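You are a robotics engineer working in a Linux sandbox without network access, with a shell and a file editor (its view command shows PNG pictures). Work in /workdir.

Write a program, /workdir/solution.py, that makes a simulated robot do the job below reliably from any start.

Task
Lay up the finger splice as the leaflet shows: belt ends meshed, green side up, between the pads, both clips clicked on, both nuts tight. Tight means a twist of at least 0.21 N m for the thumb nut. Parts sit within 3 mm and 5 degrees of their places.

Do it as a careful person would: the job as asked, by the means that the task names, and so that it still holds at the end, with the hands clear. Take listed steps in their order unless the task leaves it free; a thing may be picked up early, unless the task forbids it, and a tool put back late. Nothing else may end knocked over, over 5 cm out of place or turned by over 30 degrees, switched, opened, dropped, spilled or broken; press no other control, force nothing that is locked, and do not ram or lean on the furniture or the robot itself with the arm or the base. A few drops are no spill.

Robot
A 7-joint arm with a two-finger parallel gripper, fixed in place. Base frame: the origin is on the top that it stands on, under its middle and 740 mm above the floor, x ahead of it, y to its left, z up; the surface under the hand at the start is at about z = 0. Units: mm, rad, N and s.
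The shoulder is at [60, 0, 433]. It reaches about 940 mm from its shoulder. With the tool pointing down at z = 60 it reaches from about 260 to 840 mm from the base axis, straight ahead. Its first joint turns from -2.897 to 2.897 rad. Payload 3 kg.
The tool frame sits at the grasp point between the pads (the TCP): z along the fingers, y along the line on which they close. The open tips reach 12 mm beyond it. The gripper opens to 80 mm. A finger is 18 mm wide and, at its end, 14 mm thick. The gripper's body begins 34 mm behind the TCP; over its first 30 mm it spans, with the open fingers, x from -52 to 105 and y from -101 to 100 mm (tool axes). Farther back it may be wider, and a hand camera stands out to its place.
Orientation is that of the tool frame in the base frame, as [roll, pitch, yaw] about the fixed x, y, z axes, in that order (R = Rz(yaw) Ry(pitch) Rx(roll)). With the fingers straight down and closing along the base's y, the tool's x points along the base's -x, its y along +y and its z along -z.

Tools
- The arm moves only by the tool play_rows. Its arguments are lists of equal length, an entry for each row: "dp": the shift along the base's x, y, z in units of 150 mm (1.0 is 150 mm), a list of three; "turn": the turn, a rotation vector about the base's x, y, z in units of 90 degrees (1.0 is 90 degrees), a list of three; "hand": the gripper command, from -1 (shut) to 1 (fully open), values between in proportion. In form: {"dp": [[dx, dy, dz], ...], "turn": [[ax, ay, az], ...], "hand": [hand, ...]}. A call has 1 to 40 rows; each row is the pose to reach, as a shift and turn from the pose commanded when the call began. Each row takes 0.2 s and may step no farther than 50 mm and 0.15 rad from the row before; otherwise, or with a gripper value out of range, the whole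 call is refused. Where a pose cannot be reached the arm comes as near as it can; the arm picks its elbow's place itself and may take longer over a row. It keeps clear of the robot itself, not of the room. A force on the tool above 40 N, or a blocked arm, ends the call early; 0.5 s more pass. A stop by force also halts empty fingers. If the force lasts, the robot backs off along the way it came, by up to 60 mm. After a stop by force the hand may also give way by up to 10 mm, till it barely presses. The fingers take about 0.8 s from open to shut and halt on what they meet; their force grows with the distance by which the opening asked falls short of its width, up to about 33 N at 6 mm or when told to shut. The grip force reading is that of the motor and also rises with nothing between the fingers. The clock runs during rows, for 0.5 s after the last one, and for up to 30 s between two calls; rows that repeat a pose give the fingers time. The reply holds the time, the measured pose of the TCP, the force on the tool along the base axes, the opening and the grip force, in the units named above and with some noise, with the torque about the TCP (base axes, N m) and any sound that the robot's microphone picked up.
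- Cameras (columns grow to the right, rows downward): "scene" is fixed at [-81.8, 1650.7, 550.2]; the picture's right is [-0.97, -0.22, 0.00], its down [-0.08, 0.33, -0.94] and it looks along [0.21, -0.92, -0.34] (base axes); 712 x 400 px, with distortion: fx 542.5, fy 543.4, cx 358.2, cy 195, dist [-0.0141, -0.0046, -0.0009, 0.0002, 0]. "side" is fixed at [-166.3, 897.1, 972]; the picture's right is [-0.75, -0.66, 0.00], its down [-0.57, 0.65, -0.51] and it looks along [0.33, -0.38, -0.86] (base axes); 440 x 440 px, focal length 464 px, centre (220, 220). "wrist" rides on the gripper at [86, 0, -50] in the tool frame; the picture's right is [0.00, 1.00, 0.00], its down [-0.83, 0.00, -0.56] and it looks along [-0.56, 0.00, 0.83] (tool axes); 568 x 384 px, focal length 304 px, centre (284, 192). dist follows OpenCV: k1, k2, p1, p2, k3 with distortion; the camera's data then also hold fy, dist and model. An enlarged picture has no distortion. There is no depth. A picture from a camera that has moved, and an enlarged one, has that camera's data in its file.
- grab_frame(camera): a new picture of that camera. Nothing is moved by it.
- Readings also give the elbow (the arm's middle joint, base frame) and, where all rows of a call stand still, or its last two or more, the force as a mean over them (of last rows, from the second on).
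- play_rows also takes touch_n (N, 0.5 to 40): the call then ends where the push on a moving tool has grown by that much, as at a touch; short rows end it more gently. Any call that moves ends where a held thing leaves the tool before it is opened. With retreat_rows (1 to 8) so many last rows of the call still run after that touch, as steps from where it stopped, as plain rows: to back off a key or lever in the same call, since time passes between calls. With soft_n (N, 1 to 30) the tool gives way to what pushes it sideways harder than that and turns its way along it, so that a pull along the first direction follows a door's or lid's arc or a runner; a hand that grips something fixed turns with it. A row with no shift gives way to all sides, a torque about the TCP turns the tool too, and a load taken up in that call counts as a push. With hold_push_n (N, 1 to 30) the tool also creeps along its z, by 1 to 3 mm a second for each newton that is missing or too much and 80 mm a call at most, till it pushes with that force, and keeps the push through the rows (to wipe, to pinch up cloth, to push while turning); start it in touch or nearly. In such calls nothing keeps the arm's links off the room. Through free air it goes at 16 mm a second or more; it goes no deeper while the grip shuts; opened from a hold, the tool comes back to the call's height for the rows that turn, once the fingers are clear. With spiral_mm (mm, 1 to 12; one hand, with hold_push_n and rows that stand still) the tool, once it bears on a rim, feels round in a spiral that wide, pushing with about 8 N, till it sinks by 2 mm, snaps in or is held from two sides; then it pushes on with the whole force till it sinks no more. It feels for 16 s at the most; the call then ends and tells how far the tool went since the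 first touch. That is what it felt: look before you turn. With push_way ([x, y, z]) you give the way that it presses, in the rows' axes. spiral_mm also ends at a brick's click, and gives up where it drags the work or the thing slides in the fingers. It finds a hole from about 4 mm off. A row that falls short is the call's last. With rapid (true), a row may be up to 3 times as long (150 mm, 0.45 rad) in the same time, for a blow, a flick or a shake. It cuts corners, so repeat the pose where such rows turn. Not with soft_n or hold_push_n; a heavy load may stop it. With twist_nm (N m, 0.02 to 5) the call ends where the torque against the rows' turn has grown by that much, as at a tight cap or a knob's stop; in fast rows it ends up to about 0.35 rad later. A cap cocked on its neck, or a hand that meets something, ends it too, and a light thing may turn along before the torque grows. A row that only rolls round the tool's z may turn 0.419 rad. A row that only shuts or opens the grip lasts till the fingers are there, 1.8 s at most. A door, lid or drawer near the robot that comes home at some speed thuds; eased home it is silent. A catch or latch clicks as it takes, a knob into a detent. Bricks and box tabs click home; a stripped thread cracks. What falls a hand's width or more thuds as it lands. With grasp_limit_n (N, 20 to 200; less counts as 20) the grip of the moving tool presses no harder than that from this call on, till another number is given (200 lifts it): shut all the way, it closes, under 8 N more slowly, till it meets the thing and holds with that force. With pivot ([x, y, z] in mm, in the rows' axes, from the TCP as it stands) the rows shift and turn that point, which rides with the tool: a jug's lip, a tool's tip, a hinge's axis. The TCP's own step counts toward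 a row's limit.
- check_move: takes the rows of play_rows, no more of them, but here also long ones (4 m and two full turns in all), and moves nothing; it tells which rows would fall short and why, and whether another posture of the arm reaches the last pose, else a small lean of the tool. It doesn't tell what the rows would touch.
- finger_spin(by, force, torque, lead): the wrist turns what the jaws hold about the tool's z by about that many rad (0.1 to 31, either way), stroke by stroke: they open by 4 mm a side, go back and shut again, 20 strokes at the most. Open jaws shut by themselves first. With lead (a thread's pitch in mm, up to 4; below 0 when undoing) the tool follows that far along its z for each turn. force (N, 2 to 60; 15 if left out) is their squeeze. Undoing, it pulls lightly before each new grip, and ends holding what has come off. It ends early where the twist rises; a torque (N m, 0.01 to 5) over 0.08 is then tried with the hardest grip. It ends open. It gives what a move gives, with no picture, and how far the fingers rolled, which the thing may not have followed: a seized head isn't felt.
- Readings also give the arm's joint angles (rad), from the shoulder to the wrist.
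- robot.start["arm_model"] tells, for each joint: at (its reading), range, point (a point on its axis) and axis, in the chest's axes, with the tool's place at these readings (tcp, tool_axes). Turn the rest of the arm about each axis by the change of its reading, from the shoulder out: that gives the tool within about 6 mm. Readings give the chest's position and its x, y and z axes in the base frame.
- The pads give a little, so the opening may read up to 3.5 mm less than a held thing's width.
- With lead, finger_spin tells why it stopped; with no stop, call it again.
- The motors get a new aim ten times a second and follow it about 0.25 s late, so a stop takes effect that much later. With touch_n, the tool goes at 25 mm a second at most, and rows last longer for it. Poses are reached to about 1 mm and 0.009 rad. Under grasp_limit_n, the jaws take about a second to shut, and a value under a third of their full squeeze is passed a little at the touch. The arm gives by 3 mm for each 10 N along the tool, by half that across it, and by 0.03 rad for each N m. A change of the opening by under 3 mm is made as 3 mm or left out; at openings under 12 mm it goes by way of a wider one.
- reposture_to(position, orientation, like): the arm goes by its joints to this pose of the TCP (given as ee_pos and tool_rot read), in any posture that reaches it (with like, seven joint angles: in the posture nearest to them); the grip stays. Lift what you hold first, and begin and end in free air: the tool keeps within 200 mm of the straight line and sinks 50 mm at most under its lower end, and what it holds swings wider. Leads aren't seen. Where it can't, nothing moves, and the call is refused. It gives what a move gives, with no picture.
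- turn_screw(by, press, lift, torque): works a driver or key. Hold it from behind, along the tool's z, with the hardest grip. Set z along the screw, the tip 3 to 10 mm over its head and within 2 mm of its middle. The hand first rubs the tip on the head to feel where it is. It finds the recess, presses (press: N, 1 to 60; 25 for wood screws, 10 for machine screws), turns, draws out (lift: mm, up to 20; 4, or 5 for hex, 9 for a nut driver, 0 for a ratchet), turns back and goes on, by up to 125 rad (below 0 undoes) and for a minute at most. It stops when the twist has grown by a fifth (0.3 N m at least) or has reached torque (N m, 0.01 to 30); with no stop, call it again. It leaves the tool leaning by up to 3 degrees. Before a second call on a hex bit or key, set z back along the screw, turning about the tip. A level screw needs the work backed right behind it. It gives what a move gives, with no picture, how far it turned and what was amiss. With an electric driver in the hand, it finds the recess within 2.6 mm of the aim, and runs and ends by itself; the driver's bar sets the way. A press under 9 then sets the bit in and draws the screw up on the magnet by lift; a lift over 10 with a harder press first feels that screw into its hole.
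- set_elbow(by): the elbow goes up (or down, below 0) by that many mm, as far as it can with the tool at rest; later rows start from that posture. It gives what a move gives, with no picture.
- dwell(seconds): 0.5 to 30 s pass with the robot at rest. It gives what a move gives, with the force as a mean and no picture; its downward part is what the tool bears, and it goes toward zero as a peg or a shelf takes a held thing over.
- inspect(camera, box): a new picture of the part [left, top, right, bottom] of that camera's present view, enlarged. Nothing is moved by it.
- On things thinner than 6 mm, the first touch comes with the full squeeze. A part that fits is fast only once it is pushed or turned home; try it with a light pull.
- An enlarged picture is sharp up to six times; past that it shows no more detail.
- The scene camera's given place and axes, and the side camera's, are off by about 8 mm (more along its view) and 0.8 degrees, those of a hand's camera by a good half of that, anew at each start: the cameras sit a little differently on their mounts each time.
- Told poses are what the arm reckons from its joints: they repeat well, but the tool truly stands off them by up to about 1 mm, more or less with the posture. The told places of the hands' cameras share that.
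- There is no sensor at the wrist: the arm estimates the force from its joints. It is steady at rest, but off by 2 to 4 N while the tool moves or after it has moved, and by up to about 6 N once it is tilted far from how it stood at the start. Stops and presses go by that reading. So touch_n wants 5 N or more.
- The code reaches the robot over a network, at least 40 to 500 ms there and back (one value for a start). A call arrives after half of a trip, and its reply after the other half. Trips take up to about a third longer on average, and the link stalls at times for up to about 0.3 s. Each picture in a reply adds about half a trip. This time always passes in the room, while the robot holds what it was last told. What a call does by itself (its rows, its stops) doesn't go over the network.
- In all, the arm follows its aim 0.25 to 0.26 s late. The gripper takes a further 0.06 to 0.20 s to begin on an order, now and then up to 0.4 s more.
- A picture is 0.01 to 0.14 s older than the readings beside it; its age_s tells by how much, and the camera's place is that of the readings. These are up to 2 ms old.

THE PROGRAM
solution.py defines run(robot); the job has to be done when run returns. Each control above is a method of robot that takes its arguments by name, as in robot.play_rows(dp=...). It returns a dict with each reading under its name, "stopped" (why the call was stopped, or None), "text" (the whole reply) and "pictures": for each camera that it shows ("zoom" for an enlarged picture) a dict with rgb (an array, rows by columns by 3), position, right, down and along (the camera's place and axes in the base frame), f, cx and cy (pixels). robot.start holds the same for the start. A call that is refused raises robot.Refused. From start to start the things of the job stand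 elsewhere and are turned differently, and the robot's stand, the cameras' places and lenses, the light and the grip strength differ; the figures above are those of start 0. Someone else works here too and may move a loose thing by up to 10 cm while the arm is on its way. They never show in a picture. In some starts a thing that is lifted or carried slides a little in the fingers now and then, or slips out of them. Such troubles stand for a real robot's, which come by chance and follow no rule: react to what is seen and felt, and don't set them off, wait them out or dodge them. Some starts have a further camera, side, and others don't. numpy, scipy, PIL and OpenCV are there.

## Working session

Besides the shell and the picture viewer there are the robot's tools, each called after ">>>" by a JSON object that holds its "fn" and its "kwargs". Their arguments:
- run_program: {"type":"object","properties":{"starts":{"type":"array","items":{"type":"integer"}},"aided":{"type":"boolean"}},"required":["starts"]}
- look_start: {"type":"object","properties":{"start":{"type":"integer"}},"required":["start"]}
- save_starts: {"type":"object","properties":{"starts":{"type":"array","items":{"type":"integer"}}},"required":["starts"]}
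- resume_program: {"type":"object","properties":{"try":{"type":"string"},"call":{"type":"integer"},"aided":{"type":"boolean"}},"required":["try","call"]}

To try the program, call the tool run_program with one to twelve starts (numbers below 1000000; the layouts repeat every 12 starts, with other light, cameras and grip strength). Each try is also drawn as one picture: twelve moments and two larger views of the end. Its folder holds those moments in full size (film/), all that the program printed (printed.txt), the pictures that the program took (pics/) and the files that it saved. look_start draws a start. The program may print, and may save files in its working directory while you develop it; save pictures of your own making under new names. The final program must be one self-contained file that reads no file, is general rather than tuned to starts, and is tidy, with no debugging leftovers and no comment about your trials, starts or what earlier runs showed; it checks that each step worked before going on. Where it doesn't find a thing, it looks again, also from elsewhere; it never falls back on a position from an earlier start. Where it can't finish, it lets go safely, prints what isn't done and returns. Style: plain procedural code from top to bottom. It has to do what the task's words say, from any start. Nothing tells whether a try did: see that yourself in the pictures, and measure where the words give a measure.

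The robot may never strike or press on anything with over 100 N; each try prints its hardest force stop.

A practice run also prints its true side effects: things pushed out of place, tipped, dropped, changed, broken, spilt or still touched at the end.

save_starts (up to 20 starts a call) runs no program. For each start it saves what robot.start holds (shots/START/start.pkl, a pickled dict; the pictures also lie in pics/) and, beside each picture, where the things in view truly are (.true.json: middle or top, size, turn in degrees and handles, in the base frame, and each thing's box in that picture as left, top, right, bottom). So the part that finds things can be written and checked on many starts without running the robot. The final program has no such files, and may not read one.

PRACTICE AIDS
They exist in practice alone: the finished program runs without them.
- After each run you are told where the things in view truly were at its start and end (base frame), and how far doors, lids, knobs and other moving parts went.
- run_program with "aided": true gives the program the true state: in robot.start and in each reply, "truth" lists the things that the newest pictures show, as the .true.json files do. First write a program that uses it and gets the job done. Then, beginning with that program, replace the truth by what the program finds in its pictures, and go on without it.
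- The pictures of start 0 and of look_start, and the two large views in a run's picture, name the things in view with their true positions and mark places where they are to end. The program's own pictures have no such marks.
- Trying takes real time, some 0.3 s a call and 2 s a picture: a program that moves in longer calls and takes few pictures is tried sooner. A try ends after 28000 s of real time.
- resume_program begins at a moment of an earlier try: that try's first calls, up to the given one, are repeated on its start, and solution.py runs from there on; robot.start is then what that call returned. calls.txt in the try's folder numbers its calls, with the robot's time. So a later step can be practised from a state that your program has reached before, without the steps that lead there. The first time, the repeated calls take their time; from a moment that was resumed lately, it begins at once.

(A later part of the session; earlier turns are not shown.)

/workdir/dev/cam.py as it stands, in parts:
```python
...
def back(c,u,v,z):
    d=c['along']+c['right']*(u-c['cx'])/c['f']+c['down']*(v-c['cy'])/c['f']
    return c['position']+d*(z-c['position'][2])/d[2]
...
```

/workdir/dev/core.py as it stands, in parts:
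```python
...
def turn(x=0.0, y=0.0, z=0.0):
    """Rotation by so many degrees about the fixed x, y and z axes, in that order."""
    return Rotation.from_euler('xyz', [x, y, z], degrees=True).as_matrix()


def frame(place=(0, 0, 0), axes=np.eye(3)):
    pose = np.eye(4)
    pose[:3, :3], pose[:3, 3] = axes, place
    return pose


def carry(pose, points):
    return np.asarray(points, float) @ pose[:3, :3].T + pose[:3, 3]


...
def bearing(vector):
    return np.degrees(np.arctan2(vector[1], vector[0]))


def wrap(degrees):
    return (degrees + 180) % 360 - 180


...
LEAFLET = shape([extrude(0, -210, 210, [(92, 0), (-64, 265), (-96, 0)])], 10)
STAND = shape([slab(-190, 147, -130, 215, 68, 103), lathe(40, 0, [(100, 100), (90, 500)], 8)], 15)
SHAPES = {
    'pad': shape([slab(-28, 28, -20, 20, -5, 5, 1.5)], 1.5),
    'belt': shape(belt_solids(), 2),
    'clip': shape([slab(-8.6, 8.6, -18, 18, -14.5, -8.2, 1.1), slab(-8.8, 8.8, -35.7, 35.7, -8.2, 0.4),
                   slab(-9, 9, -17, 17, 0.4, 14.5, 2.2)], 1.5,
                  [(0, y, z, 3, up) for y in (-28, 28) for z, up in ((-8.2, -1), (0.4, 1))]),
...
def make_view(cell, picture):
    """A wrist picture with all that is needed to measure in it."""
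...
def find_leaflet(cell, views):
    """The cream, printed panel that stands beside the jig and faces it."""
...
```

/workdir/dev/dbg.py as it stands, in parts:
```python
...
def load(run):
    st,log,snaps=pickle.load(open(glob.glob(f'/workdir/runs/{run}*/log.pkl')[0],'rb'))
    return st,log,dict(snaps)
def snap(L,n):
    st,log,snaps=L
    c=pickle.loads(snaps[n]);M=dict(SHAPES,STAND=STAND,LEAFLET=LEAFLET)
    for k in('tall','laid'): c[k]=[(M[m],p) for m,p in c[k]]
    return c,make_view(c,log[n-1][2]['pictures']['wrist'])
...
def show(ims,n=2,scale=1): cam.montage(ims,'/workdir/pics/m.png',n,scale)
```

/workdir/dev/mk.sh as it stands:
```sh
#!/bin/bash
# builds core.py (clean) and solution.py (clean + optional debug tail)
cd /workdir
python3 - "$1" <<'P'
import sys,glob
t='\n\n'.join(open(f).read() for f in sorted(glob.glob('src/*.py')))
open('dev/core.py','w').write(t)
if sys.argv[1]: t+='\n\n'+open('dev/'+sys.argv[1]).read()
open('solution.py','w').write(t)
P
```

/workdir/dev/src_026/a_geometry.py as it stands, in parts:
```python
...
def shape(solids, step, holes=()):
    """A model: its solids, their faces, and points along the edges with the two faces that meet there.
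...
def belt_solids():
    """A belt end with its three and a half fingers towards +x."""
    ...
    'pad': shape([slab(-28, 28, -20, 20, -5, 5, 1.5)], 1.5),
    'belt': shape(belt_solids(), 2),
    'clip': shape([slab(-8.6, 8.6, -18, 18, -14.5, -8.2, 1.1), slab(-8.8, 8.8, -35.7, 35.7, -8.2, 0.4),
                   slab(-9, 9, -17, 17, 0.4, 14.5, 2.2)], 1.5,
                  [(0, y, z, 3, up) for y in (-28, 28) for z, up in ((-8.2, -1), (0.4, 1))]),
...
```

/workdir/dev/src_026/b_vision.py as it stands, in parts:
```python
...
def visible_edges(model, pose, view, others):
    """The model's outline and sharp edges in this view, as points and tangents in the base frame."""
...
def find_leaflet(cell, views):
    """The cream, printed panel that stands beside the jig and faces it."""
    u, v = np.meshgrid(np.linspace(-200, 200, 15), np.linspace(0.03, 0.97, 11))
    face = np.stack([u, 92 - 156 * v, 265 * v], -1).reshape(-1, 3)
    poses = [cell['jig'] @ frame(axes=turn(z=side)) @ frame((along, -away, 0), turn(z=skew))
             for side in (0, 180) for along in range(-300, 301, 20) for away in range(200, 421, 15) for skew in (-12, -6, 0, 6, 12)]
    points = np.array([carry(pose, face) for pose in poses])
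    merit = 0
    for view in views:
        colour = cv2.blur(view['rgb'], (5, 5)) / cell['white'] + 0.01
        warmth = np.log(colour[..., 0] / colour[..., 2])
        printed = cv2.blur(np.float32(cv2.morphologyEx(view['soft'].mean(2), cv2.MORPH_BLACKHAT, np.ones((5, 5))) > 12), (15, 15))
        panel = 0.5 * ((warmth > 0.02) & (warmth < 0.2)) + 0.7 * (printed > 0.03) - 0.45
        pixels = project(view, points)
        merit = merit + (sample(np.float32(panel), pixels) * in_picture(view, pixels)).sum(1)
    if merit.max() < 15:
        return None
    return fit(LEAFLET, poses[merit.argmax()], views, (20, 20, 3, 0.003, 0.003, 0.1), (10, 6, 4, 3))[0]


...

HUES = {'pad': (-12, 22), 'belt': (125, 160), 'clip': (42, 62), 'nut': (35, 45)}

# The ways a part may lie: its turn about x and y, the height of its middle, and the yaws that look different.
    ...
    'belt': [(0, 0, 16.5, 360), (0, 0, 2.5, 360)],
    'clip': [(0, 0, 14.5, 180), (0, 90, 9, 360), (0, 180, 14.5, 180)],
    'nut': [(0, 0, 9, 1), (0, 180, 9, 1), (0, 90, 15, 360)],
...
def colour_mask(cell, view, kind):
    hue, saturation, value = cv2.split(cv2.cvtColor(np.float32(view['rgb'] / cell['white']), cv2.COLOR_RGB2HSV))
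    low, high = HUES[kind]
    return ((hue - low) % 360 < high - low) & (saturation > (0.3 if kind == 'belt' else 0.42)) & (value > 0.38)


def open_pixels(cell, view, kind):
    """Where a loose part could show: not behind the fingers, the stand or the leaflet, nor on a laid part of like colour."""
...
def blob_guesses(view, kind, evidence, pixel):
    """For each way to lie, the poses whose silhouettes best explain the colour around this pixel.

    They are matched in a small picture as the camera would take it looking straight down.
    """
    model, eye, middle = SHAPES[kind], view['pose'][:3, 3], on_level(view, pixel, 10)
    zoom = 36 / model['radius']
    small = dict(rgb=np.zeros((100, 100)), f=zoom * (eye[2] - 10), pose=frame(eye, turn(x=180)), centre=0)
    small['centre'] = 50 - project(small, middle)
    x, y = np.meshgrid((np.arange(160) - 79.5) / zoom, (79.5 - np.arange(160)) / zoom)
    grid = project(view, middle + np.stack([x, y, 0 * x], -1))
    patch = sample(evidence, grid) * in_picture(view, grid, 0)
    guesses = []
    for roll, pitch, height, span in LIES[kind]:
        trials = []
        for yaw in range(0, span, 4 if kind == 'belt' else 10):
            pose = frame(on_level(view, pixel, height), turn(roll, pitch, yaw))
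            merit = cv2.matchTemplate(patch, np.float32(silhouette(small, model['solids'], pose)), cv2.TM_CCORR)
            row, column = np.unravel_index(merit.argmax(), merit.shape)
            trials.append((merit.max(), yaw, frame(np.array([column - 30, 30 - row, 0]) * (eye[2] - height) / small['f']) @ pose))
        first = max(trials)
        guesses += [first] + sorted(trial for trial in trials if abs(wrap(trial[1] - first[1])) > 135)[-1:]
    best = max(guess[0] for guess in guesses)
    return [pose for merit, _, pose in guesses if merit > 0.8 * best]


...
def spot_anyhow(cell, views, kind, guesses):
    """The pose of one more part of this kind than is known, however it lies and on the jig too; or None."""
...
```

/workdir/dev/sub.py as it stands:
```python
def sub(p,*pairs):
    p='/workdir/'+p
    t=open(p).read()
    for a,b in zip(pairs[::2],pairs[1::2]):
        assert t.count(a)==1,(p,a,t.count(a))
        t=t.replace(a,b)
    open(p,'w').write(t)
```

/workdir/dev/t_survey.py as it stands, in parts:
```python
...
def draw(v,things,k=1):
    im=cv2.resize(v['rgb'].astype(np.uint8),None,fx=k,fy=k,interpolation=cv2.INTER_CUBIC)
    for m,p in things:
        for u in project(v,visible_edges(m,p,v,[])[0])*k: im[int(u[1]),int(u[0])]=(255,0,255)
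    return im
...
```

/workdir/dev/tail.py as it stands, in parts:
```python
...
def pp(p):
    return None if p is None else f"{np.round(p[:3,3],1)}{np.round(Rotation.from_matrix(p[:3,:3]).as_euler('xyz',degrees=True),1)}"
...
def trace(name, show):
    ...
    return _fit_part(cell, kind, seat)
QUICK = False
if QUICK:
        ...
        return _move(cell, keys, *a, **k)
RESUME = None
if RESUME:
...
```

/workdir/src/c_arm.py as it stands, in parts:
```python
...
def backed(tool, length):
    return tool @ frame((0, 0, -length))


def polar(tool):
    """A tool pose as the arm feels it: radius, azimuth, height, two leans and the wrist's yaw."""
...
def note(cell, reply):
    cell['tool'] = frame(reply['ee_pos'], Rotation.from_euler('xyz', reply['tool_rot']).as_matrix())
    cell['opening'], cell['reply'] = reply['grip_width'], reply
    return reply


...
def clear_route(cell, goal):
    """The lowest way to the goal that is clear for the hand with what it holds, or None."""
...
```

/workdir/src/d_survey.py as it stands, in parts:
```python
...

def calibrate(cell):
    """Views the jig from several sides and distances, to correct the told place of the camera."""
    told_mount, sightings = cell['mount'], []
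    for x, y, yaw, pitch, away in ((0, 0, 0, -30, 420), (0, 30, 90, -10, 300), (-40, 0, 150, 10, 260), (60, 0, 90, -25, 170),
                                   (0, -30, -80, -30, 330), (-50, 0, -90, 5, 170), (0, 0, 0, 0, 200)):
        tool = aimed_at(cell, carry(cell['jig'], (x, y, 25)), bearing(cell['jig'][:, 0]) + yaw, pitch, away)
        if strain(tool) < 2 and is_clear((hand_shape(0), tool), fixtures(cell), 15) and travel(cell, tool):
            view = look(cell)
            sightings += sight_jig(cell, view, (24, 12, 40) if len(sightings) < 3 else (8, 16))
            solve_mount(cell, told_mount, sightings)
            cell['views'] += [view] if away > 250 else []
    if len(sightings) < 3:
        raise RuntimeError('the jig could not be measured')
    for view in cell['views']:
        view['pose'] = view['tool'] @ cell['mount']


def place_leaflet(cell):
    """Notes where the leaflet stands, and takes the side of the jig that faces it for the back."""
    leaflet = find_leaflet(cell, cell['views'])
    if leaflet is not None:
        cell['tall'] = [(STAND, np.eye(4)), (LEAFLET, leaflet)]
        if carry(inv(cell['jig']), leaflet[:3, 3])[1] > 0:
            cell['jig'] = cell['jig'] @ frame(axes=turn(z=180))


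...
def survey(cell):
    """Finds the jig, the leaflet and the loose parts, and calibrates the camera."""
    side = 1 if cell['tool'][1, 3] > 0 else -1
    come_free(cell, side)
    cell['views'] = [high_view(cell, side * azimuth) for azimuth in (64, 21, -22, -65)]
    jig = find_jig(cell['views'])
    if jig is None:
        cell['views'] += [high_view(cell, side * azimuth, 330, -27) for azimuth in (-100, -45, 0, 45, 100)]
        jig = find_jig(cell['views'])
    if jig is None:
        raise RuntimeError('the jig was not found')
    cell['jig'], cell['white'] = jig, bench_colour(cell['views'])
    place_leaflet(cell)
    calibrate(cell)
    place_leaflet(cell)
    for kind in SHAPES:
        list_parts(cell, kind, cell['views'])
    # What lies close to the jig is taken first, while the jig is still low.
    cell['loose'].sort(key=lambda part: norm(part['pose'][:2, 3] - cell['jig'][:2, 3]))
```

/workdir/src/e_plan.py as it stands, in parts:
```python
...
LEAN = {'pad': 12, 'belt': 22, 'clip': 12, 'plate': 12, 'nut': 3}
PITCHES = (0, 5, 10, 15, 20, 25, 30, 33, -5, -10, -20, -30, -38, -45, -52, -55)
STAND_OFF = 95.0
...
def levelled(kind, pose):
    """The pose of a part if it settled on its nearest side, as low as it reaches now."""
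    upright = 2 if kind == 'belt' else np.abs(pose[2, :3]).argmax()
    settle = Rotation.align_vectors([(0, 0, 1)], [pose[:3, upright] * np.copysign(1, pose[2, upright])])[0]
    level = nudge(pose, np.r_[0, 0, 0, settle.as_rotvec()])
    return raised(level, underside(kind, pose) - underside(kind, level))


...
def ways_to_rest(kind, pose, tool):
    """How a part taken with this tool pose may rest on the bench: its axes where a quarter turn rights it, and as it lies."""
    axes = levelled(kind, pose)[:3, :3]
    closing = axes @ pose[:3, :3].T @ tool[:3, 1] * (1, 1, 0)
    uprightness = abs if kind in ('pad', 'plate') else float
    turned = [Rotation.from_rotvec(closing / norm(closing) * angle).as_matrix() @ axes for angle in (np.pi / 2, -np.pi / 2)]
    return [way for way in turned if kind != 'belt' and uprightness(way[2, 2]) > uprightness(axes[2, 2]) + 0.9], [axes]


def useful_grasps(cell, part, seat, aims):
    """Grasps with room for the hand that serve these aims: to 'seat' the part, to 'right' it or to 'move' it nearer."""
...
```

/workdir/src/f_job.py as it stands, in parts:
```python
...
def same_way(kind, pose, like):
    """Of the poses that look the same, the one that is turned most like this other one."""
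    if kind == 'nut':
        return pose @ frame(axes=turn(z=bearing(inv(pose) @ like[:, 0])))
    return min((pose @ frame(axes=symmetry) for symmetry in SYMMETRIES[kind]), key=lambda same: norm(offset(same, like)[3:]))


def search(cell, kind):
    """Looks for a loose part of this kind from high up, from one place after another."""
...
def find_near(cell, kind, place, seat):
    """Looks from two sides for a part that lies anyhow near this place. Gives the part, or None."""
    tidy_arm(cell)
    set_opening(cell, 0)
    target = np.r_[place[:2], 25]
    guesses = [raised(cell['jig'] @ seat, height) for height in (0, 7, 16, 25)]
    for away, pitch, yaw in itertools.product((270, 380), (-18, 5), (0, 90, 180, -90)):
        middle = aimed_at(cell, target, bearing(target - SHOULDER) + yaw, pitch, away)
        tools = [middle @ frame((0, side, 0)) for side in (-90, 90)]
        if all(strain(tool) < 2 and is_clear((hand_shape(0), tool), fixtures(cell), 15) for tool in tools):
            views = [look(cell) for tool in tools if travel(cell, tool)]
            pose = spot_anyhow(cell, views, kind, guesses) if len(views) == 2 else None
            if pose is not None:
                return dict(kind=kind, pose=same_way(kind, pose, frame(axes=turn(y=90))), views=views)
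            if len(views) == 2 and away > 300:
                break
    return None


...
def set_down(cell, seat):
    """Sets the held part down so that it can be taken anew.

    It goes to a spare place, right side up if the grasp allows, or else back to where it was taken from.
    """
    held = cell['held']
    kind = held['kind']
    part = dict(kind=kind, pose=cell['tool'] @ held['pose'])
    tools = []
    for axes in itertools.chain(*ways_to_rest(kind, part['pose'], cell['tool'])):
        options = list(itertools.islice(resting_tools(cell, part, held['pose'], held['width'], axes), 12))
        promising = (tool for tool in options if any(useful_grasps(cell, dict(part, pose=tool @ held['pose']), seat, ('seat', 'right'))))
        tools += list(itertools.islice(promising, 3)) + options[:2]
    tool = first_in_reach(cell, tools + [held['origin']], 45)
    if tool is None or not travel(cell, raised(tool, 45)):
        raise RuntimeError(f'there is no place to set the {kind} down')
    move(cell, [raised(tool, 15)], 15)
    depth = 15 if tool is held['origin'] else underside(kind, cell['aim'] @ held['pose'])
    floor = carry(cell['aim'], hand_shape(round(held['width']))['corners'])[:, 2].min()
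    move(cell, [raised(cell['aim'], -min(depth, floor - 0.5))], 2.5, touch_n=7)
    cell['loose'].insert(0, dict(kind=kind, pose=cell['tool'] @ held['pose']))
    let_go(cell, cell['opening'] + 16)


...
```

```bash
cd /workdir; python3 - <<'P'
import sys; sys.path.insert(0,'dev')
from sub import sub
sub('src/d_survey.py',
'''    """Notes where the leaflet stands, and takes the side of the jig that faces it for the back."""
    leaflet = find_leaflet(cell, cell['views'])
    if leaflet is not None:
        cell['tall'] = [(STAND, np.eye(4)), (LEAFLET, leaflet)]
        if carry(inv(cell['jig']), leaflet[:3, 3])[1] > 0:
            cell['jig'] = cell['jig'] @ frame(axes=turn(z=180))
''',
'''    leaflet = find_leaflet(cell, cell['views'])
    if leaflet is not None:
        cell['tall'] = [(STAND, np.eye(4)), (LEAFLET, leaflet)]
''',
'''    calibrate(cell)
    place_leaflet(cell)
''',
'''    calibrate(cell)
    place_leaflet(cell)
    # The steps count the side of the jig that faces the leaflet as its back.
    if any(model is LEAFLET and carry(inv(cell['jig']), pose[:3, 3])[1] > 0 for model, pose in cell['tall']):
        cell['jig'] = cell['jig'] @ frame(axes=turn(z=180))
''')
P
dev/mk.sh tail.py
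cat > /tmp/v1.py <<'P'
import sys; sys.path.insert(0,'/workdir/dev')
from dbg import *
import json,re
truth={}
for s in range(12):
    for f in glob.glob(f'/workdir/shots/{s}/pics/*.true.json'):
        d=json.load(open(f))
        for t in (d if isinstance(d,list) else d.get('things',d)):
            if t['name']=='leaflet': truth[s]=t
def survey_cell(run):
    L=load(run)
    c=pickle.load(open(f'/workdir/runs/{run}/cell_0.pkl','rb'));M=dict(SHAPES,STAND=STAND,LEAFLET=LEAFLET)
    for k in('tall','laid'): c[k]=[(M[m],p) for m,p in c[k]]
    n=int(re.search(r'\[(\d+) \d+s\] survey',open(f'/workdir/runs/{run}/trace.txt').read()).group(1))
    views=[]
    for name,kw,r in L[1][:n]:
        if name=='grab_frame':
            note(c,r) if 'ee_pos' in r else None
            v=make_view(c,r['pictures']['wrist'])
            if norm(v['pose'][:3,3]-c['jig'][:3,3])>245: views.append(v)
        elif isinstance(r,dict) and 'ee_pos' in r: note(c,r)
    c['views']=views
    return c
if __name__=='__main__':
  for run in [f'026_start{s}' for s in range(24,36)]+['028_start11']:
    c=survey_cell(run); s=int(run.split('start')[1])%12
    old=c['tall'][-1][1]
    t0=time.time(); new=find_leaflet(c,c['views']); t=truth.get(s)
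    def e(p):
        if t is None: return pp(p)
        T=frame((*t['centre'][:2],0),turn(z=t['yaw']))
        q=inv(T)@p; return f"{q[:3,3].round(0)} {wrap(2*bearing(q[:,0]))/2:.1f}"
    print(run,len(c['views']),'old',e(old),'new',e(new),f'{time.time()-t0:.1f}s')
P
python3 /tmp/v1.py
```

```text
026_start24 8 old [ 1. -4. -1.] -0.7 new [-4.  0. -6.] -0.1 0.9s
026_start25 8 old [16.  0. -3.] 0.9 new [-3. -3.  2.] 0.8 0.8s
026_start26 8 old [-11.   3. -13.] -0.7 new [ 2. -4. -1.] -1.4 0.8s
026_start27 8 old [ -0.   5. -11.] 0.3 new [-1. -5.  2.] -0.1 0.8s
026_start28 8 old [752.4 -89.1 -14.5][ 0.5  0.3 41.8] new [753.9 -92.8  -9.7][-0.1  0.1 41.1] 0.8s
026_start29 8 old [791.1 -48.   -1.1][-0.   0.2 38.6] new [793.1 -46.2  -0.5][-0.  -0.1 38.7] 0.8s
026_start30 8 old [ -5.   4. -12.] -0.1 new [-3.  4. -9.] 0.6 0.8s
026_start31 8 old [560.2 418.1  -0.5][-0.4  0.4 93.3] new [567.  426.1  -6.7][-0.1  0.2 91.6] 0.8s
026_start32 8 old [796.   92.1  -3.8][-0.6 -0.6 43.6] new [781.4 100.4   5.9][-0.2 -0.2 47.1] 1.1s
026_start33 8 old [ 446.9 -604.8    6.5][ 0.3 -0.5 -3.6] new [ 433.2 -565.6   -6. ][-0.  -0.  -2.8] 0.8s
026_start34 8 old [-9.  4. -9.] 0.1 new [-1. -4.  6.] 0.3 0.9s
026_start35 8 old [ 374.1 -496.7   -0.7][0.5 0.6 6.8] new [ 383.7 -493.6    1.1][-0.  -0.   7.2] 0.8s
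028_start11 8 old [ 380.3 -510.9  -17.5][-0.1  0.8  6.5] new [ 371.7 -495.7   -1.7][-0.1  0.   7.8] 0.8s
```

```bash
cd /workdir; sed -i 's/(20, 20, 3, 0.003, 0.003, 0.1), (10, 6, 4, 3))\[0\]/(20, 20, 0.2, 0.001, 0.001, 0.1), (10, 6, 4, 3))[0]/' src/b_vision.py; dev/mk.sh tail.py; python3 /tmp/v1.py; cat > /tmp/v2.py <<'P'
exec(open('/tmp/v1.py').read().split("if __name__")[0])
ims=[]
for run in ('026_start33','026_start32','028_start11'):
    c=survey_cell(run); new=find_leaflet(c,c['views'])
    vs=sorted(c['views'],key=lambda v:-len(visible_edges(LEAFLET,new,v,())[0]))[:2]
    ims+=[draw(v,[(LEAFLET,new)],2) for v in vs]
show(ims,2,0.7)
P
python3 /tmp/v2.py
```

```text
026_start24 8 old [ 1. -4. -1.] -0.7 new [-1. -3.  0.] 0.1 0.9s
026_start25 8 old [16.  0. -3.] 0.9 new [-4. -2.  0.] 0.9 0.8s
026_start26 8 old [-11.   3. -13.] -0.7 new [ 1. -5.  1.] -1.3 0.8s
026_start27 8 old [ -0.   5. -11.] 0.3 new [-1. -4.  0.] -0.1 1.0s
026_start28 8 old [752.4 -89.1 -14.5][ 0.5  0.3 41.8] new [748.1 -93.4   0.3][ 0.  -0.  39.4] 1.0s
026_start29 8 old [791.1 -48.   -1.1][-0.   0.2 38.6] new [792.5 -46.3  -0. ][-0.  -0.1 38.7] 0.8s
026_start30 8 old [ -5.   4. -12.] -0.1 new [-1. -1.  0.] 0.3 0.9s
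026_start31 8 old [560.2 418.1  -0.5][-0.4  0.4 93.3] new [564.1 427.9   0. ][-0.  -0.  90.9] 0.8s
026_start32 8 old [796.   92.1  -3.8][-0.6 -0.6 43.6] new [784.1  99.1   1. ][-0.2 -0.  46.7] 0.8s
026_start33 8 old [ 446.9 -604.8    6.5][ 0.3 -0.5 -3.6] new [ 430.6 -561.7   -0. ][-0.  -0.  -2.8] 0.7s
026_start34 8 old [-9.  4. -9.] 0.1 new [-1. -2.  0.] 0.5 0.8s
026_start35 8 old [ 374.1 -496.7   -0.7][0.5 0.6 6.8] new [ 384.  -494.2    0.4][-0.  -0.   7.1] 0.8s
028_start11 8 old [ 380.3 -510.9  -17.5][-0.1  0.8  6.5] new [ 371.1 -494.8    0.5][-0.   0.   7.8] 0.8s
```

View /workdir/pics/m.png

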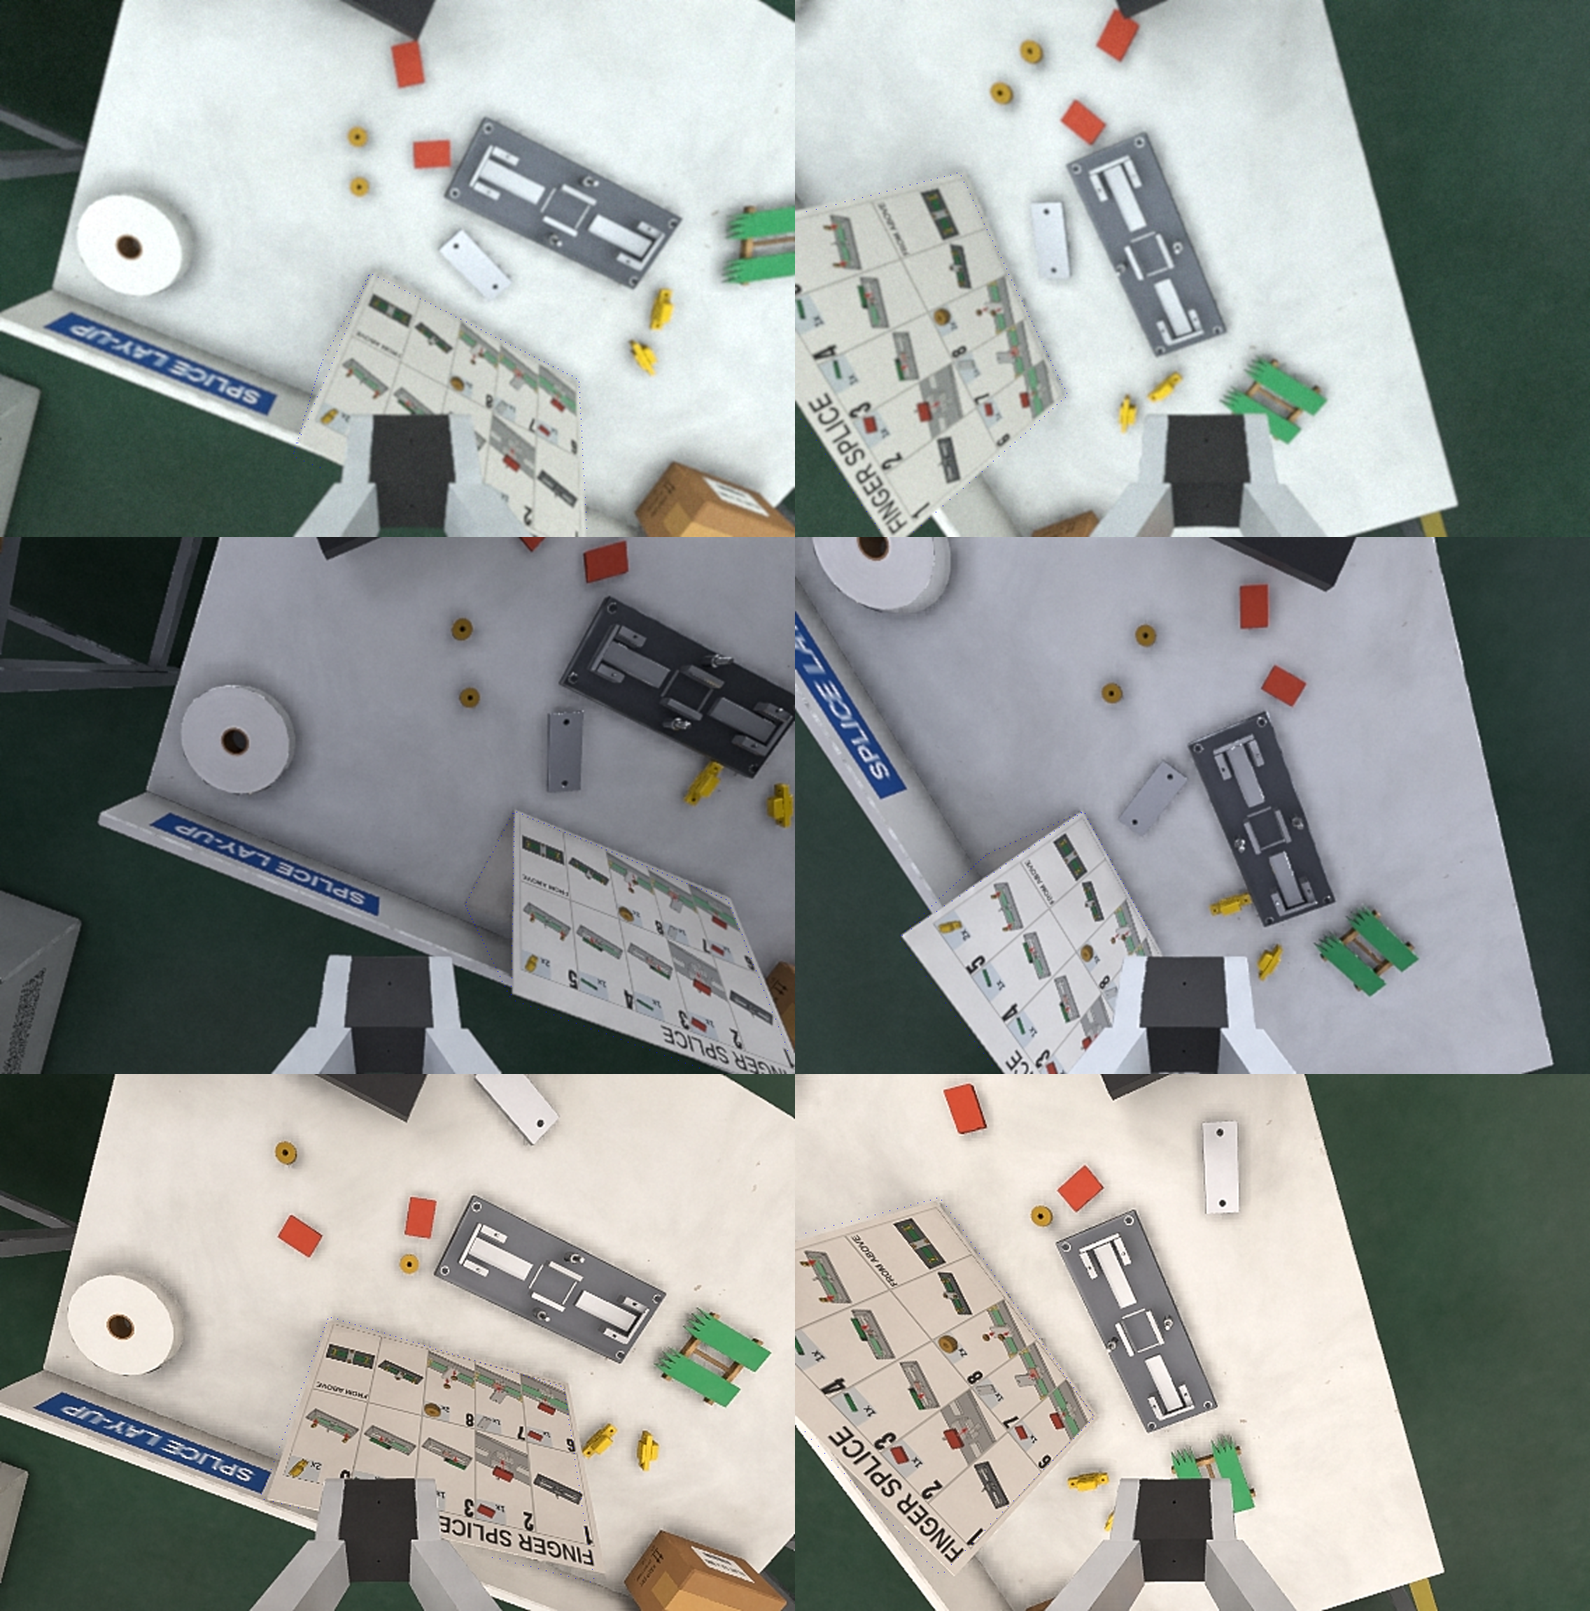

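```bash
cd /workdir; cat /tmp/u2.py | head -40; grep -n "FORCED\|find_near\|set_down\|choose_grasp" runs/028_start6/trace.txt | sed -n 1,14p | cut -c1-220
```

```text
import sys; sys.path.insert(0,'/workdir/dev')
from dbg import *
def t(run,n,kind,P,seat):
    L=load(run); c,v=snap(L,n)
    part=[p for p in c['loose'] if p['kind']==kind][0] if any(p['kind']==kind for p in c['loose']) else dict(kind=kind)
    part['pose']=P
    t0=time.time()
    for g in itertools.islice(useful_grasps(c,part,seat,('seat','right','move')),5):
        r=clear_route(c,backed(g['tool'],STAND_OFF))
        print(polar(g['tool'])*[1,1,1,57.3,57.3,1],g['width'],g['opening'],g['twist'],round(g['cost'],1),g['final'],r is not None)
    print(time.time()-t0)
#t('026_start24',157,'pad',frame((130.9,268.2,5.1),turn(z=140.9)),frame((0,0,36)))
#t('026_start31',108,'clip',frame((431.6,738.8,8.1),turn(12.7,89.2,-68.3)),frame((-122,0,45.5)))
#t('026_start29',372,'nut',same_way('nut',frame((260.3,-125.2,14.9),turn(-94,68.6,-51.2)),frame(axes=turn(y=80))),frame((0,48,62)))
#(same_way('nut',frame((260.3,-125.2,14.9),turn(-94,68.6,-51.2)),frame(axes=turn(y=80)))))
t('027_start11',77,'belt',frame((562,-275.3,32.8),turn(-44.3,-.1,161.2)),frame((66,0,28.5),turn(z=180)))
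t('026_start24',157,'pad',frame((130.9,268.2,5.1),turn(z=140.9)),frame((0,0,36)))
4:[27 60s] choose_grasp pad polar [142.38   7.01  19.55  22.49  30.67 -36.28] w 56 open 78 cost 5.0 final False 
7:[40 89s] set_down [343.8 280.3   5.9][   0.2   -0.  -179.2] 
8:[41 89s] choose_grasp pad polar [398.88  44.65  17.37  -0.16   0.16  46.11] w 56 open 78 cost 0.0 final True 
12:[50 102s] FORCED DROP at [54.7 79.2 77.2][  0.6  -0.1 158.6]
13:[57 113s] find_near pad near [393.1 180.3  88.5] -> [396.1 242.3   4.5][-179.2    0.4 -111.2] in jig [100.7 121.4   4.1][-179.2    0.3 -156.2] off [171.03  17.2 ] 
14:[58 113s] choose_grasp pad polar [414.23  35.8   16.02  -0.48  -0.79 123.02] w 56 open 78 cost 0.0 final True 
25:[77 145s] choose_grasp belt polar [643.94  26.91  22.51   0.03  -0.    -1.25] w 40 open 62 cost 0.0 final True 
29:[86 162s] FORCED DROP at [75.3 -1.2 82.2][ -0.1   0.1 179.2]
30:[93 172s] find_near belt near [469.3 142.   88.7] -> [463.7 138.1  32.6][   0.     2.7 -134.8] in jig [74.9 -0.2 32.2][  -0.     2.6 -179.7] off [9.19 7.41] (3.1s)
31:[94 172s] choose_grasp belt polar [431.84  19.22  38.91   1.19  -2.45  26.02] w 40 open 62 cost 0.0 final True 
41:[113 200s] choose_grasp belt polar [651.33  33.41  22.48   0.06   0.06  -8.97] w 40 open 62 cost 0.0 final True 
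45:[123 219s] FORCED DROP at [ 53.5 -24.   94. ][  0.5   0.2 -63.8]
46:[164 306s] find_near belt near [459.2 108.  100. ] -> None (3.6s)
```

```bash
cd /workdir; python3 - <<'P'
import sys; sys.path.insert(0,'dev')
from sub import sub
sub('src/a_geometry.py',
"""    'belt': shape(belt_solids(), 2),
""","""    'belt': shape(belt_solids(), 2),
    'upturned belt': shape(belt_solids(), 2),
""")
sub('src/b_vision.py',
"""HUES = {'pad': (-12, 22), 'belt': (125, 160), 'clip': (42, 62), 'nut': (35, 45)}
""","""# The range of hue and the range of saturation in which each kind of part shows.
COLOURS = {'pad': (-12, 22, 0.42, 1), 'belt': (125, 160, 0.3, 1), 'upturned belt': (25, 60, 0.1, 0.35),
           'clip': (42, 62, 0.42, 1), 'nut': (35, 45, 0.42, 1)}
""",
"""    'clip': [(0, 0, 14.5, 180),""", """    'upturned belt': [(180, 0, 2.5, 360)],
    'clip': [(0, 0, 14.5, 180),""",
"""    low, high = HUES[kind]
    return ((hue - low) % 360 < high - low) & (saturation > (0.3 if kind == 'belt' else 0.42)) & (value > 0.38)
""","""    first, last, palest, richest = COLOURS[kind]
    return ((hue - first) % 360 < last - first) & (saturation > palest) & (saturation <= richest) & (value > 0.38)
""",
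"4 if kind == 'belt' else 10", "4 if 'belt' in kind else 10")
sub('src/d_survey.py', "    for kind in SHAPES:\n", "    for kind in dict.fromkeys(cell['wanted']):\n")
sub('src/e_plan.py',
'''    """How a part taken with this tool pose may rest on the bench: its axes where a quarter turn rights it, and as it lies."""''',
'''    """How a part taken with this tool pose may be set on the bench: its axes turned to right it, and as it lies."""''',
'''    turned = [Rotation.from_rotvec(closing / norm(closing) * angle).as_matrix() @ axes for angle in (np.pi / 2, -np.pi / 2)]
    return [way for way in turned if kind != 'belt' and uprightness(way[2, 2]) > uprightness(axes[2, 2]) + 0.9], [axes]''',
'''    swing = closing / norm(closing) * np.radians(RIGHTING_TURN[kind])
    turned = [Rotation.from_rotvec(way * swing).as_matrix() @ axes for way in (1, -1)]
    return [way for way in turned if uprightness(way[2, 2]) > uprightness(axes[2, 2]) + 0.7], [axes]''',
'''PITCHES = ''', '''# The turn that rights a fallen part; a flat one is only turned past its tipping point, and settles when let go.
RIGHTING_TURN = {'pad': 55, 'belt': 120, 'clip': 90, 'plate': 55, 'nut': 90}
PITCHES = ''')
sub('src/f_job.py',
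'''        promising = (tool for tool in options if any(useful_grasps(cell, dict(part, pose=tool @ held['pose']), seat, ('seat', 'right'))))
''','''        settled = [dict(part, pose=levelled(kind, tool @ held['pose'])) for tool in options]
        promising = (tool for tool, then in zip(options, settled) if any(useful_grasps(cell, then, seat, ('seat', 'right'))))
''',
'''    cell['loose'].insert(0, dict(kind=kind, pose=cell['tool'] @ held['pose']))''',
'''    cell['loose'].insert(0, dict(kind=kind, pose=levelled(kind, cell['tool'] @ held['pose'])))''',
'''            pose = spot_anyhow(cell, views, kind, guesses) if len(views) == 2 else None
            if pose is not None:
                return dict(kind=kind, pose=same_way(kind, pose, frame(axes=turn(y=90))), views=views)
            if len(views) == 2 and away > 300:
                break
''','''            if len(views) < 2:
                continue
            pose = spot_anyhow(cell, views, kind, guesses)
            if pose is None and kind == 'belt':
                pose = spot_anyhow(cell, views, 'upturned belt', [])
            if pose is not None:
                return dict(kind=kind, pose=same_way(kind, pose, frame(axes=turn(y=90))), views=views)
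            if away > 300:
                break
''')
P
dev/mk.sh tail.py
cat > /tmp/v3.py <<'P'
import sys; sys.path.insert(0,'/workdir/dev')
from dbg import *
ims=[]
for run,ns in (('028_start6',(128,130)),('028_start8',(138,140))):
    L=load(run); c,v1=snap(L,ns[0]); c,v2=snap(L,ns[1])
    t0=time.time()
    print(pp(spot_anyhow(c,[v1,v2],'belt',[])))
    P=spot_anyhow(c,[v1,v2],'upturned belt',[]); print(pp(P),time.time()-t0)
    for v in (v1,v2):
        im=draw(v,[(SHAPES['belt'],P)] if P is not None else [],1); ims.append(im)
        m=colour_mask(c,v,'upturned belt')&open_pixels(c,v,'upturned belt'); ims.append(np.dstack([m*255]*3).astype(np.uint8))
    if P is None: continue
    part=dict(kind='belt',pose=P); t0=time.time()
    for g in itertools.islice(useful_grasps(c,part,frame((-66,0,28.5)),('seat','right','move')),6):
        r=clear_route(c,backed(g['tool'],STAND_OFF))
        print(polar(g['tool'])*[1,1,1,57.3,57.3,1],carry(inv(P),g['tool'][:3,3]),g['width'],g['opening'],g['twist'],round(g['cost'],1),g['final'],r is not None, f'{time.time()-t0:.1f}')
show(ims,2,1)
P
python3 /tmp/v3.py
```

```text
None
[501.1  98.3  33. ][-179.     1.2  -18.7] 4.15625524520874
[461.81  11.8   41.68  18.16  29.01 149.81] [11.45 -0.   -8.97] 40 54 None 3.5 False True 0.4
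[473.75  10.96  41.32  16.26  26.65 150.63] [25.25  0.   -8.89] 40 62 None 4.0 False True 0.5
[486.53  10.1   40.8   13.48  22.5  151.43] [39.9   0.   -8.68] 40 62 None 14.1 False True 0.7
[473.92  10.94  41.39  17.72  29.28 150.67] [25.45 -0.   -8.97] 40 62 None 4.2 False True 0.8
[486.84  10.08  41.01  15.85  26.9  151.5 ] [40.25  0.   -8.89] 40 62 None 14.5 False True 0.9
[486.84  10.08  41.01  15.85  26.9  -28.5 ] [40.25  0.   -8.89] 40 62 None 14.5 False True 1.1
None
[472.6 321.9  40.4][-169.2   -4.5   65.9] 3.2457897663116455
[559.71  39.62  57.26  -6.85  34.23  30.34] [ 40.77   0.   -13.9 ] 40 62 None 20.1 False True 1.8
[546.7   38.95  55.97 -11.06  40.09  31.74] [ 26.18   0.   -13.75] 40 62 None 10.1 False True 1.9
[545.87  38.9   55.94  -3.05  27.28 210.25] [ 25.25   0.   -13.79] 40 62 None 10.5 False True 2.2
[560.08  39.64  57.15 -10.57  40.22  31.05] [ 41.18   0.   -13.75] 40 62 None 20.7 False True 2.3
[547.02  38.97  55.64 -14.95  45.96  32.48] [ 26.55   0.   -13.38] 40 62 None 10.7 False True 2.3
[546.05  38.91  56.03  -4.62  29.87 210.54] [ 25.45   0.   -13.87] 40 62 None 10.8 False True 2.5
```

View /workdir/pics/m.png

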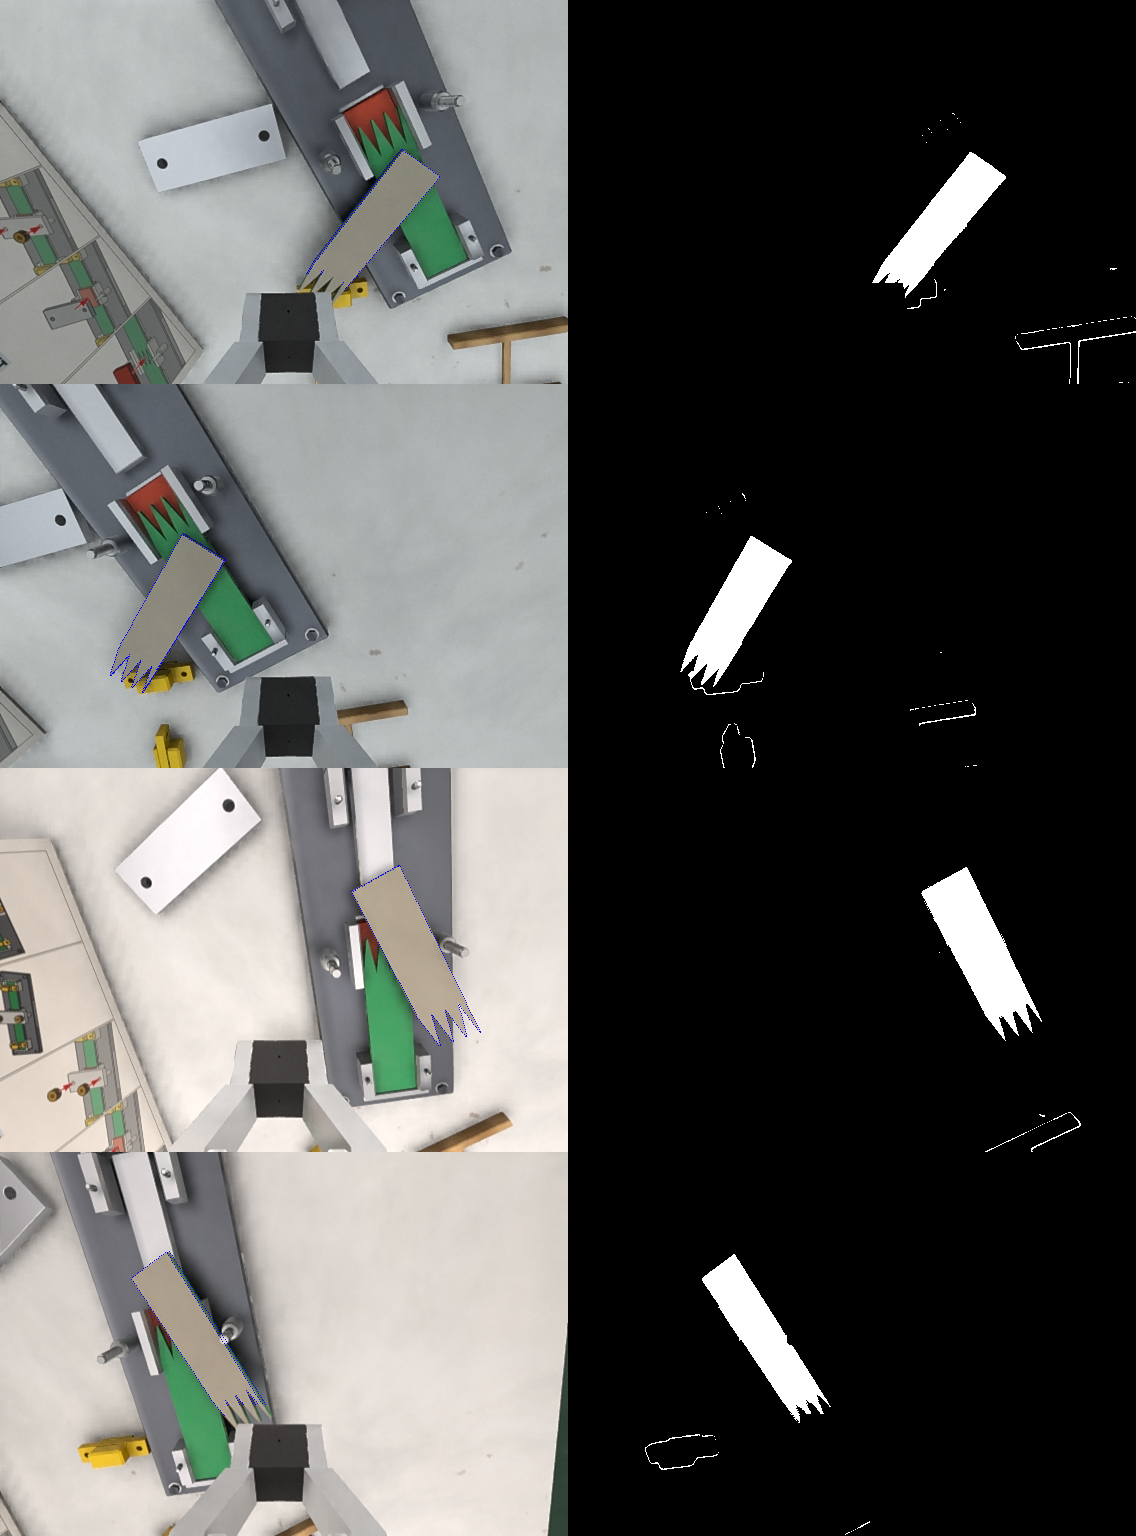

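```bash
cd /workdir; cat dev/resume.sh; sed -n 120,128p runs/028_start6/calls.txt | cut -c1-150; sed -n 130,138p runs/028_start8/calls.txt | cut -c1-150
python3 - <<'P'
import sys; sys.path.insert(0,'/workdir/dev')
from dbg import *
for run,n,P in (('028_start6',128,frame((501,98,33),turn(180,0,-18.7))),('028_start8',138,frame((472,322,40),turn(180,0,66)))):
    L=load(run); c=pickle.loads(L[2][n])
    c['loose'].insert(0,dict(kind='belt',pose=P)); c['held']=None
    print([p['kind'] for p in c['loose']],len(c['laid']),c['hand'])
    pickle.dump(c,open(f'/workdir/dev/flip_{run}.pkl','wb'))
P
dev/mk.sh tail.py; sed -i "s#^RESUME = None#RESUME = '/workdir/dev/flip_028_start6.pkl'#; s/^QUICK = False/QUICK = True/" solution.py; sed -i 's/STEPS\[:\] = STEPS\[len(cell\[.laid.\]):\]/STEPS[:] = STEPS[len(cell["laid"]):][:1]/' solution.py; grep -n 'STEPS\[:\]' solution.py
```

```text
#!/bin/bash
# resume.sh RUN STEP : builds solution.py that resumes with the saved cell
cd /workdir; dev/mk.sh tail.py
d=$(ls -d runs/$1*); sed -i "s#^RESUME = None#RESUME = '/workdir/$d/cell_$2.pkl'#" solution.py; grep "STEP $2" $d/trace.txt
120 212.2 s grab_frame
121 212.5 s check_move
122 218.1 s play_rows
123 218.9 s play_rows
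124 220.7 s play_rows
125 222.9 s play_rows
126 223.9 s play_rows
127 229.3 s play_rows
128 229.4 s grab_frame
130 238.8 s grab_frame
131 239.2 s check_move
132 244.8 s play_rows
133 246.8 s play_rows
134 249.0 s play_rows
135 250.0 s play_rows
136 255.5 s play_rows
137 256.7 s play_rows
138 256.8 s grab_frame
['belt', 'plate', 'clip', 'clip', 'nut', 'pad', 'nut'] 2 -1.0
['belt', 'clip', 'plate', 'clip', 'nut', 'pad', 'nut'] 2 -1.0
1585:        STEPS[:] = STEPS[len(cell["laid"]):][:1]
```

>>> {"fn": "resume_program", "kwargs": {"try": "028_start6", "call": 128}}

```text
start 6: the program ran to its end; ended at 323 s after 46 calls; force stops 0; side effects: none; picture: runs/035_start6/film.png
truly, at the start (base frame, mm): fingered belt end middle [598.0, 355.0, 17.0], turned -154.0 degrees; silicone pad middle [191.0, 23.0, 5.0], turned -119.0 degrees; fingered belt end middle [630.0, 288.0, 17.0], turned -154.0 degrees; silicone pad middle [143.0, -133.0, 5.0], turned 68.0 degrees; pressure plate middle [464.0, -50.0, 6.0], turned 30.0 degrees; hold-down clip middle [576.0, 98.0, 14.0], turned -158.0 degrees; thumb nut middle [244.0, -213.0, 9.0], turned -133.0 degrees; hold-down clip middle [680.0, 125.0, 9.0], turned 108.0 degrees; thumb nut middle [98.0, -221.0, 9.0], turned 137.0 degrees; leaflet middle [612.0, -234.0, 133.0], turned -135.0 degrees
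truly, at the end (base frame, mm): fingered belt end middle [364.0, 39.0, 29.0], turned 45.0 degrees; silicone pad middle [410.0, 85.0, 21.0], turned -135.0 degrees; fingered belt end middle [457.0, 132.0, 29.0], turned -135.0 degrees; silicone pad middle [143.0, -133.0, 5.0], turned 68.0 degrees; pressure plate middle [464.0, -50.0, 6.0], turned 30.0 degrees; hold-down clip middle [577.0, 98.0, 14.0], turned -158.0 degrees; thumb nut middle [244.0, -213.0, 9.0], turned -133.0 degrees; hold-down clip middle [680.0, 125.0, 9.0], turned 108.0 degrees; thumb nut middle [98.0, -221.0, 9.0], turned 137.0 degrees; leaflet middle [612.0, -234.0, 133.0], turned -135.0 degrees; belt rest middle [622.0, 324.0, 7.0], turned -154.0 degrees
The splice is laid up.
```

```bash
cd /workdir; cut -c1-230 runs/035_start6/trace.txt; dev/mk.sh tail.py; sed -i "s#^RESUME = None#RESUME = '/workdir/dev/flip_028_start8.pkl'#; s/^QUICK = False/QUICK = True/" solution.py; sed -i 's/STEPS\[:\] = STEPS\[len(cell\[.laid.\]):\]/STEPS[:] = STEPS[len(cell["laid"]):][:1]/' solution.py
```

```text
[0 0s] STEP 2 belt
[1 0s] choose_grasp belt polar [461.59  11.79  41.97  16.75  28.44 149.51] w 40 open 54 cost 3.5 final False 
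[4 238s] look_again False [501.  98.  33.][180.    0.  -18.7] 
[6 244s] tidy_arm done 
[11 254s] find_near belt near [501.  98.  33.] -> [501.1  98.4  33.6][-179.2    1.4  -18.7] in jig [ 73.2 -54.6  33.2][-179.3    1.5  -63.7] off [206.1  12.2] (4.6s)
[12 254s] choose_grasp belt polar [461.85  11.81  42.28  18.05  29.3  149.72] w 40 open 54 cost 3.5 final False 
[15 267s] look_again True [501.1  98.6  33.3][-179.     1.3  -18.7] 
[18 273s] grip True opening 39.3 held [-4.4 -0.1 13.7][-0.1 33.1  0. ] 
[25 290s] set_down [343.5 280.    3.3][  0.    0.  101.5] 
[26 290s] choose_grasp belt polar [395.2   43.92  13.2    0.    -0.    57.53] w 40 open 62 cost 0.0 final True 
[28 294s] look_again True [334.7 325.    2.6][  0.   -0.  101.4] 
[29 294s] choose_grasp belt polar [421.85  49.16  13.21   0.01  -0.    52.26] w 40 open 62 cost 0.0 final True 
[31 297s] look_again True [334.3 324.7   2.7][  0.   -0.  101.4] 
[34 303s] grip True opening 38.9 held [-6.  -0.3 10.9][179.9   0.1 180. ] 
[36 305s] check_hold True [-6.   0.  10.7][179.9  -0.  180. ] sup 0.95 
[40 312s] check_hold True [-5.8  0.  10.7][179.9  -0.  180. ] sup 0.99 
[41 316s] lower belt 0.1 [ 0.68  0.59  0.06  0.05  0.09 -0.02] 
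[45 321s] is_seated True 
[45 321s] fit_part =========== belt done (10.3s)
```

>>> {"fn": "resume_program", "kwargs": {"try": "028_start8", "call": 138}}

```text
start 8: the program ran to its end; ended at 339 s after 47 calls; force stops 1, the hardest at 48 N; side effects: none; picture: runs/036_start8/film.png
truly, at the start (base frame, mm): fingered belt end middle [590.0, 573.0, 17.0], turned -111.0 degrees; silicone pad middle [268.0, 229.0, 5.0], turned -96.0 degrees; fingered belt end middle [659.0, 547.0, 17.0], turned -111.0 degrees; silicone pad middle [186.0, 142.0, 5.0], turned -155.0 degrees; pressure plate middle [508.0, 109.0, 6.0], turned -106.0 degrees; hold-down clip middle [633.0, 301.0, 14.0], turned -136.0 degrees; thumb nut middle [375.0, -5.0, 9.0], turned -123.0 degrees; hold-down clip middle [715.0, 413.0, 9.0], turned -94.0 degrees; thumb nut middle [281.0, 13.0, 9.0], turned -167.0 degrees
truly, at the end (base frame, mm): fingered belt end middle [528.0, 344.0, 29.0], turned -135.0 degrees; silicone pad middle [481.0, 297.0, 21.0], turned 45.0 degrees; fingered belt end middle [434.0, 251.0, 29.0], turned 45.0 degrees; silicone pad middle [186.0, 142.0, 5.0], turned -155.0 degrees; pressure plate middle [508.0, 109.0, 6.0], turned -106.0 degrees; hold-down clip middle [633.0, 301.0, 14.0], turned -136.0 degrees; thumb nut middle [375.0, -5.0, 9.0], turned -123.0 degrees; hold-down clip middle [715.0, 413.0, 9.0], turned -94.0 degrees; thumb nut middle [281.0, 13.0, 9.0], turned -167.0 degrees; belt rest middle [627.0, 569.0, 7.0], turned -111.0 degrees; leaflet middle [785.0, 97.0, 133.0], turned -133.0 degrees
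The splice is laid up.
```

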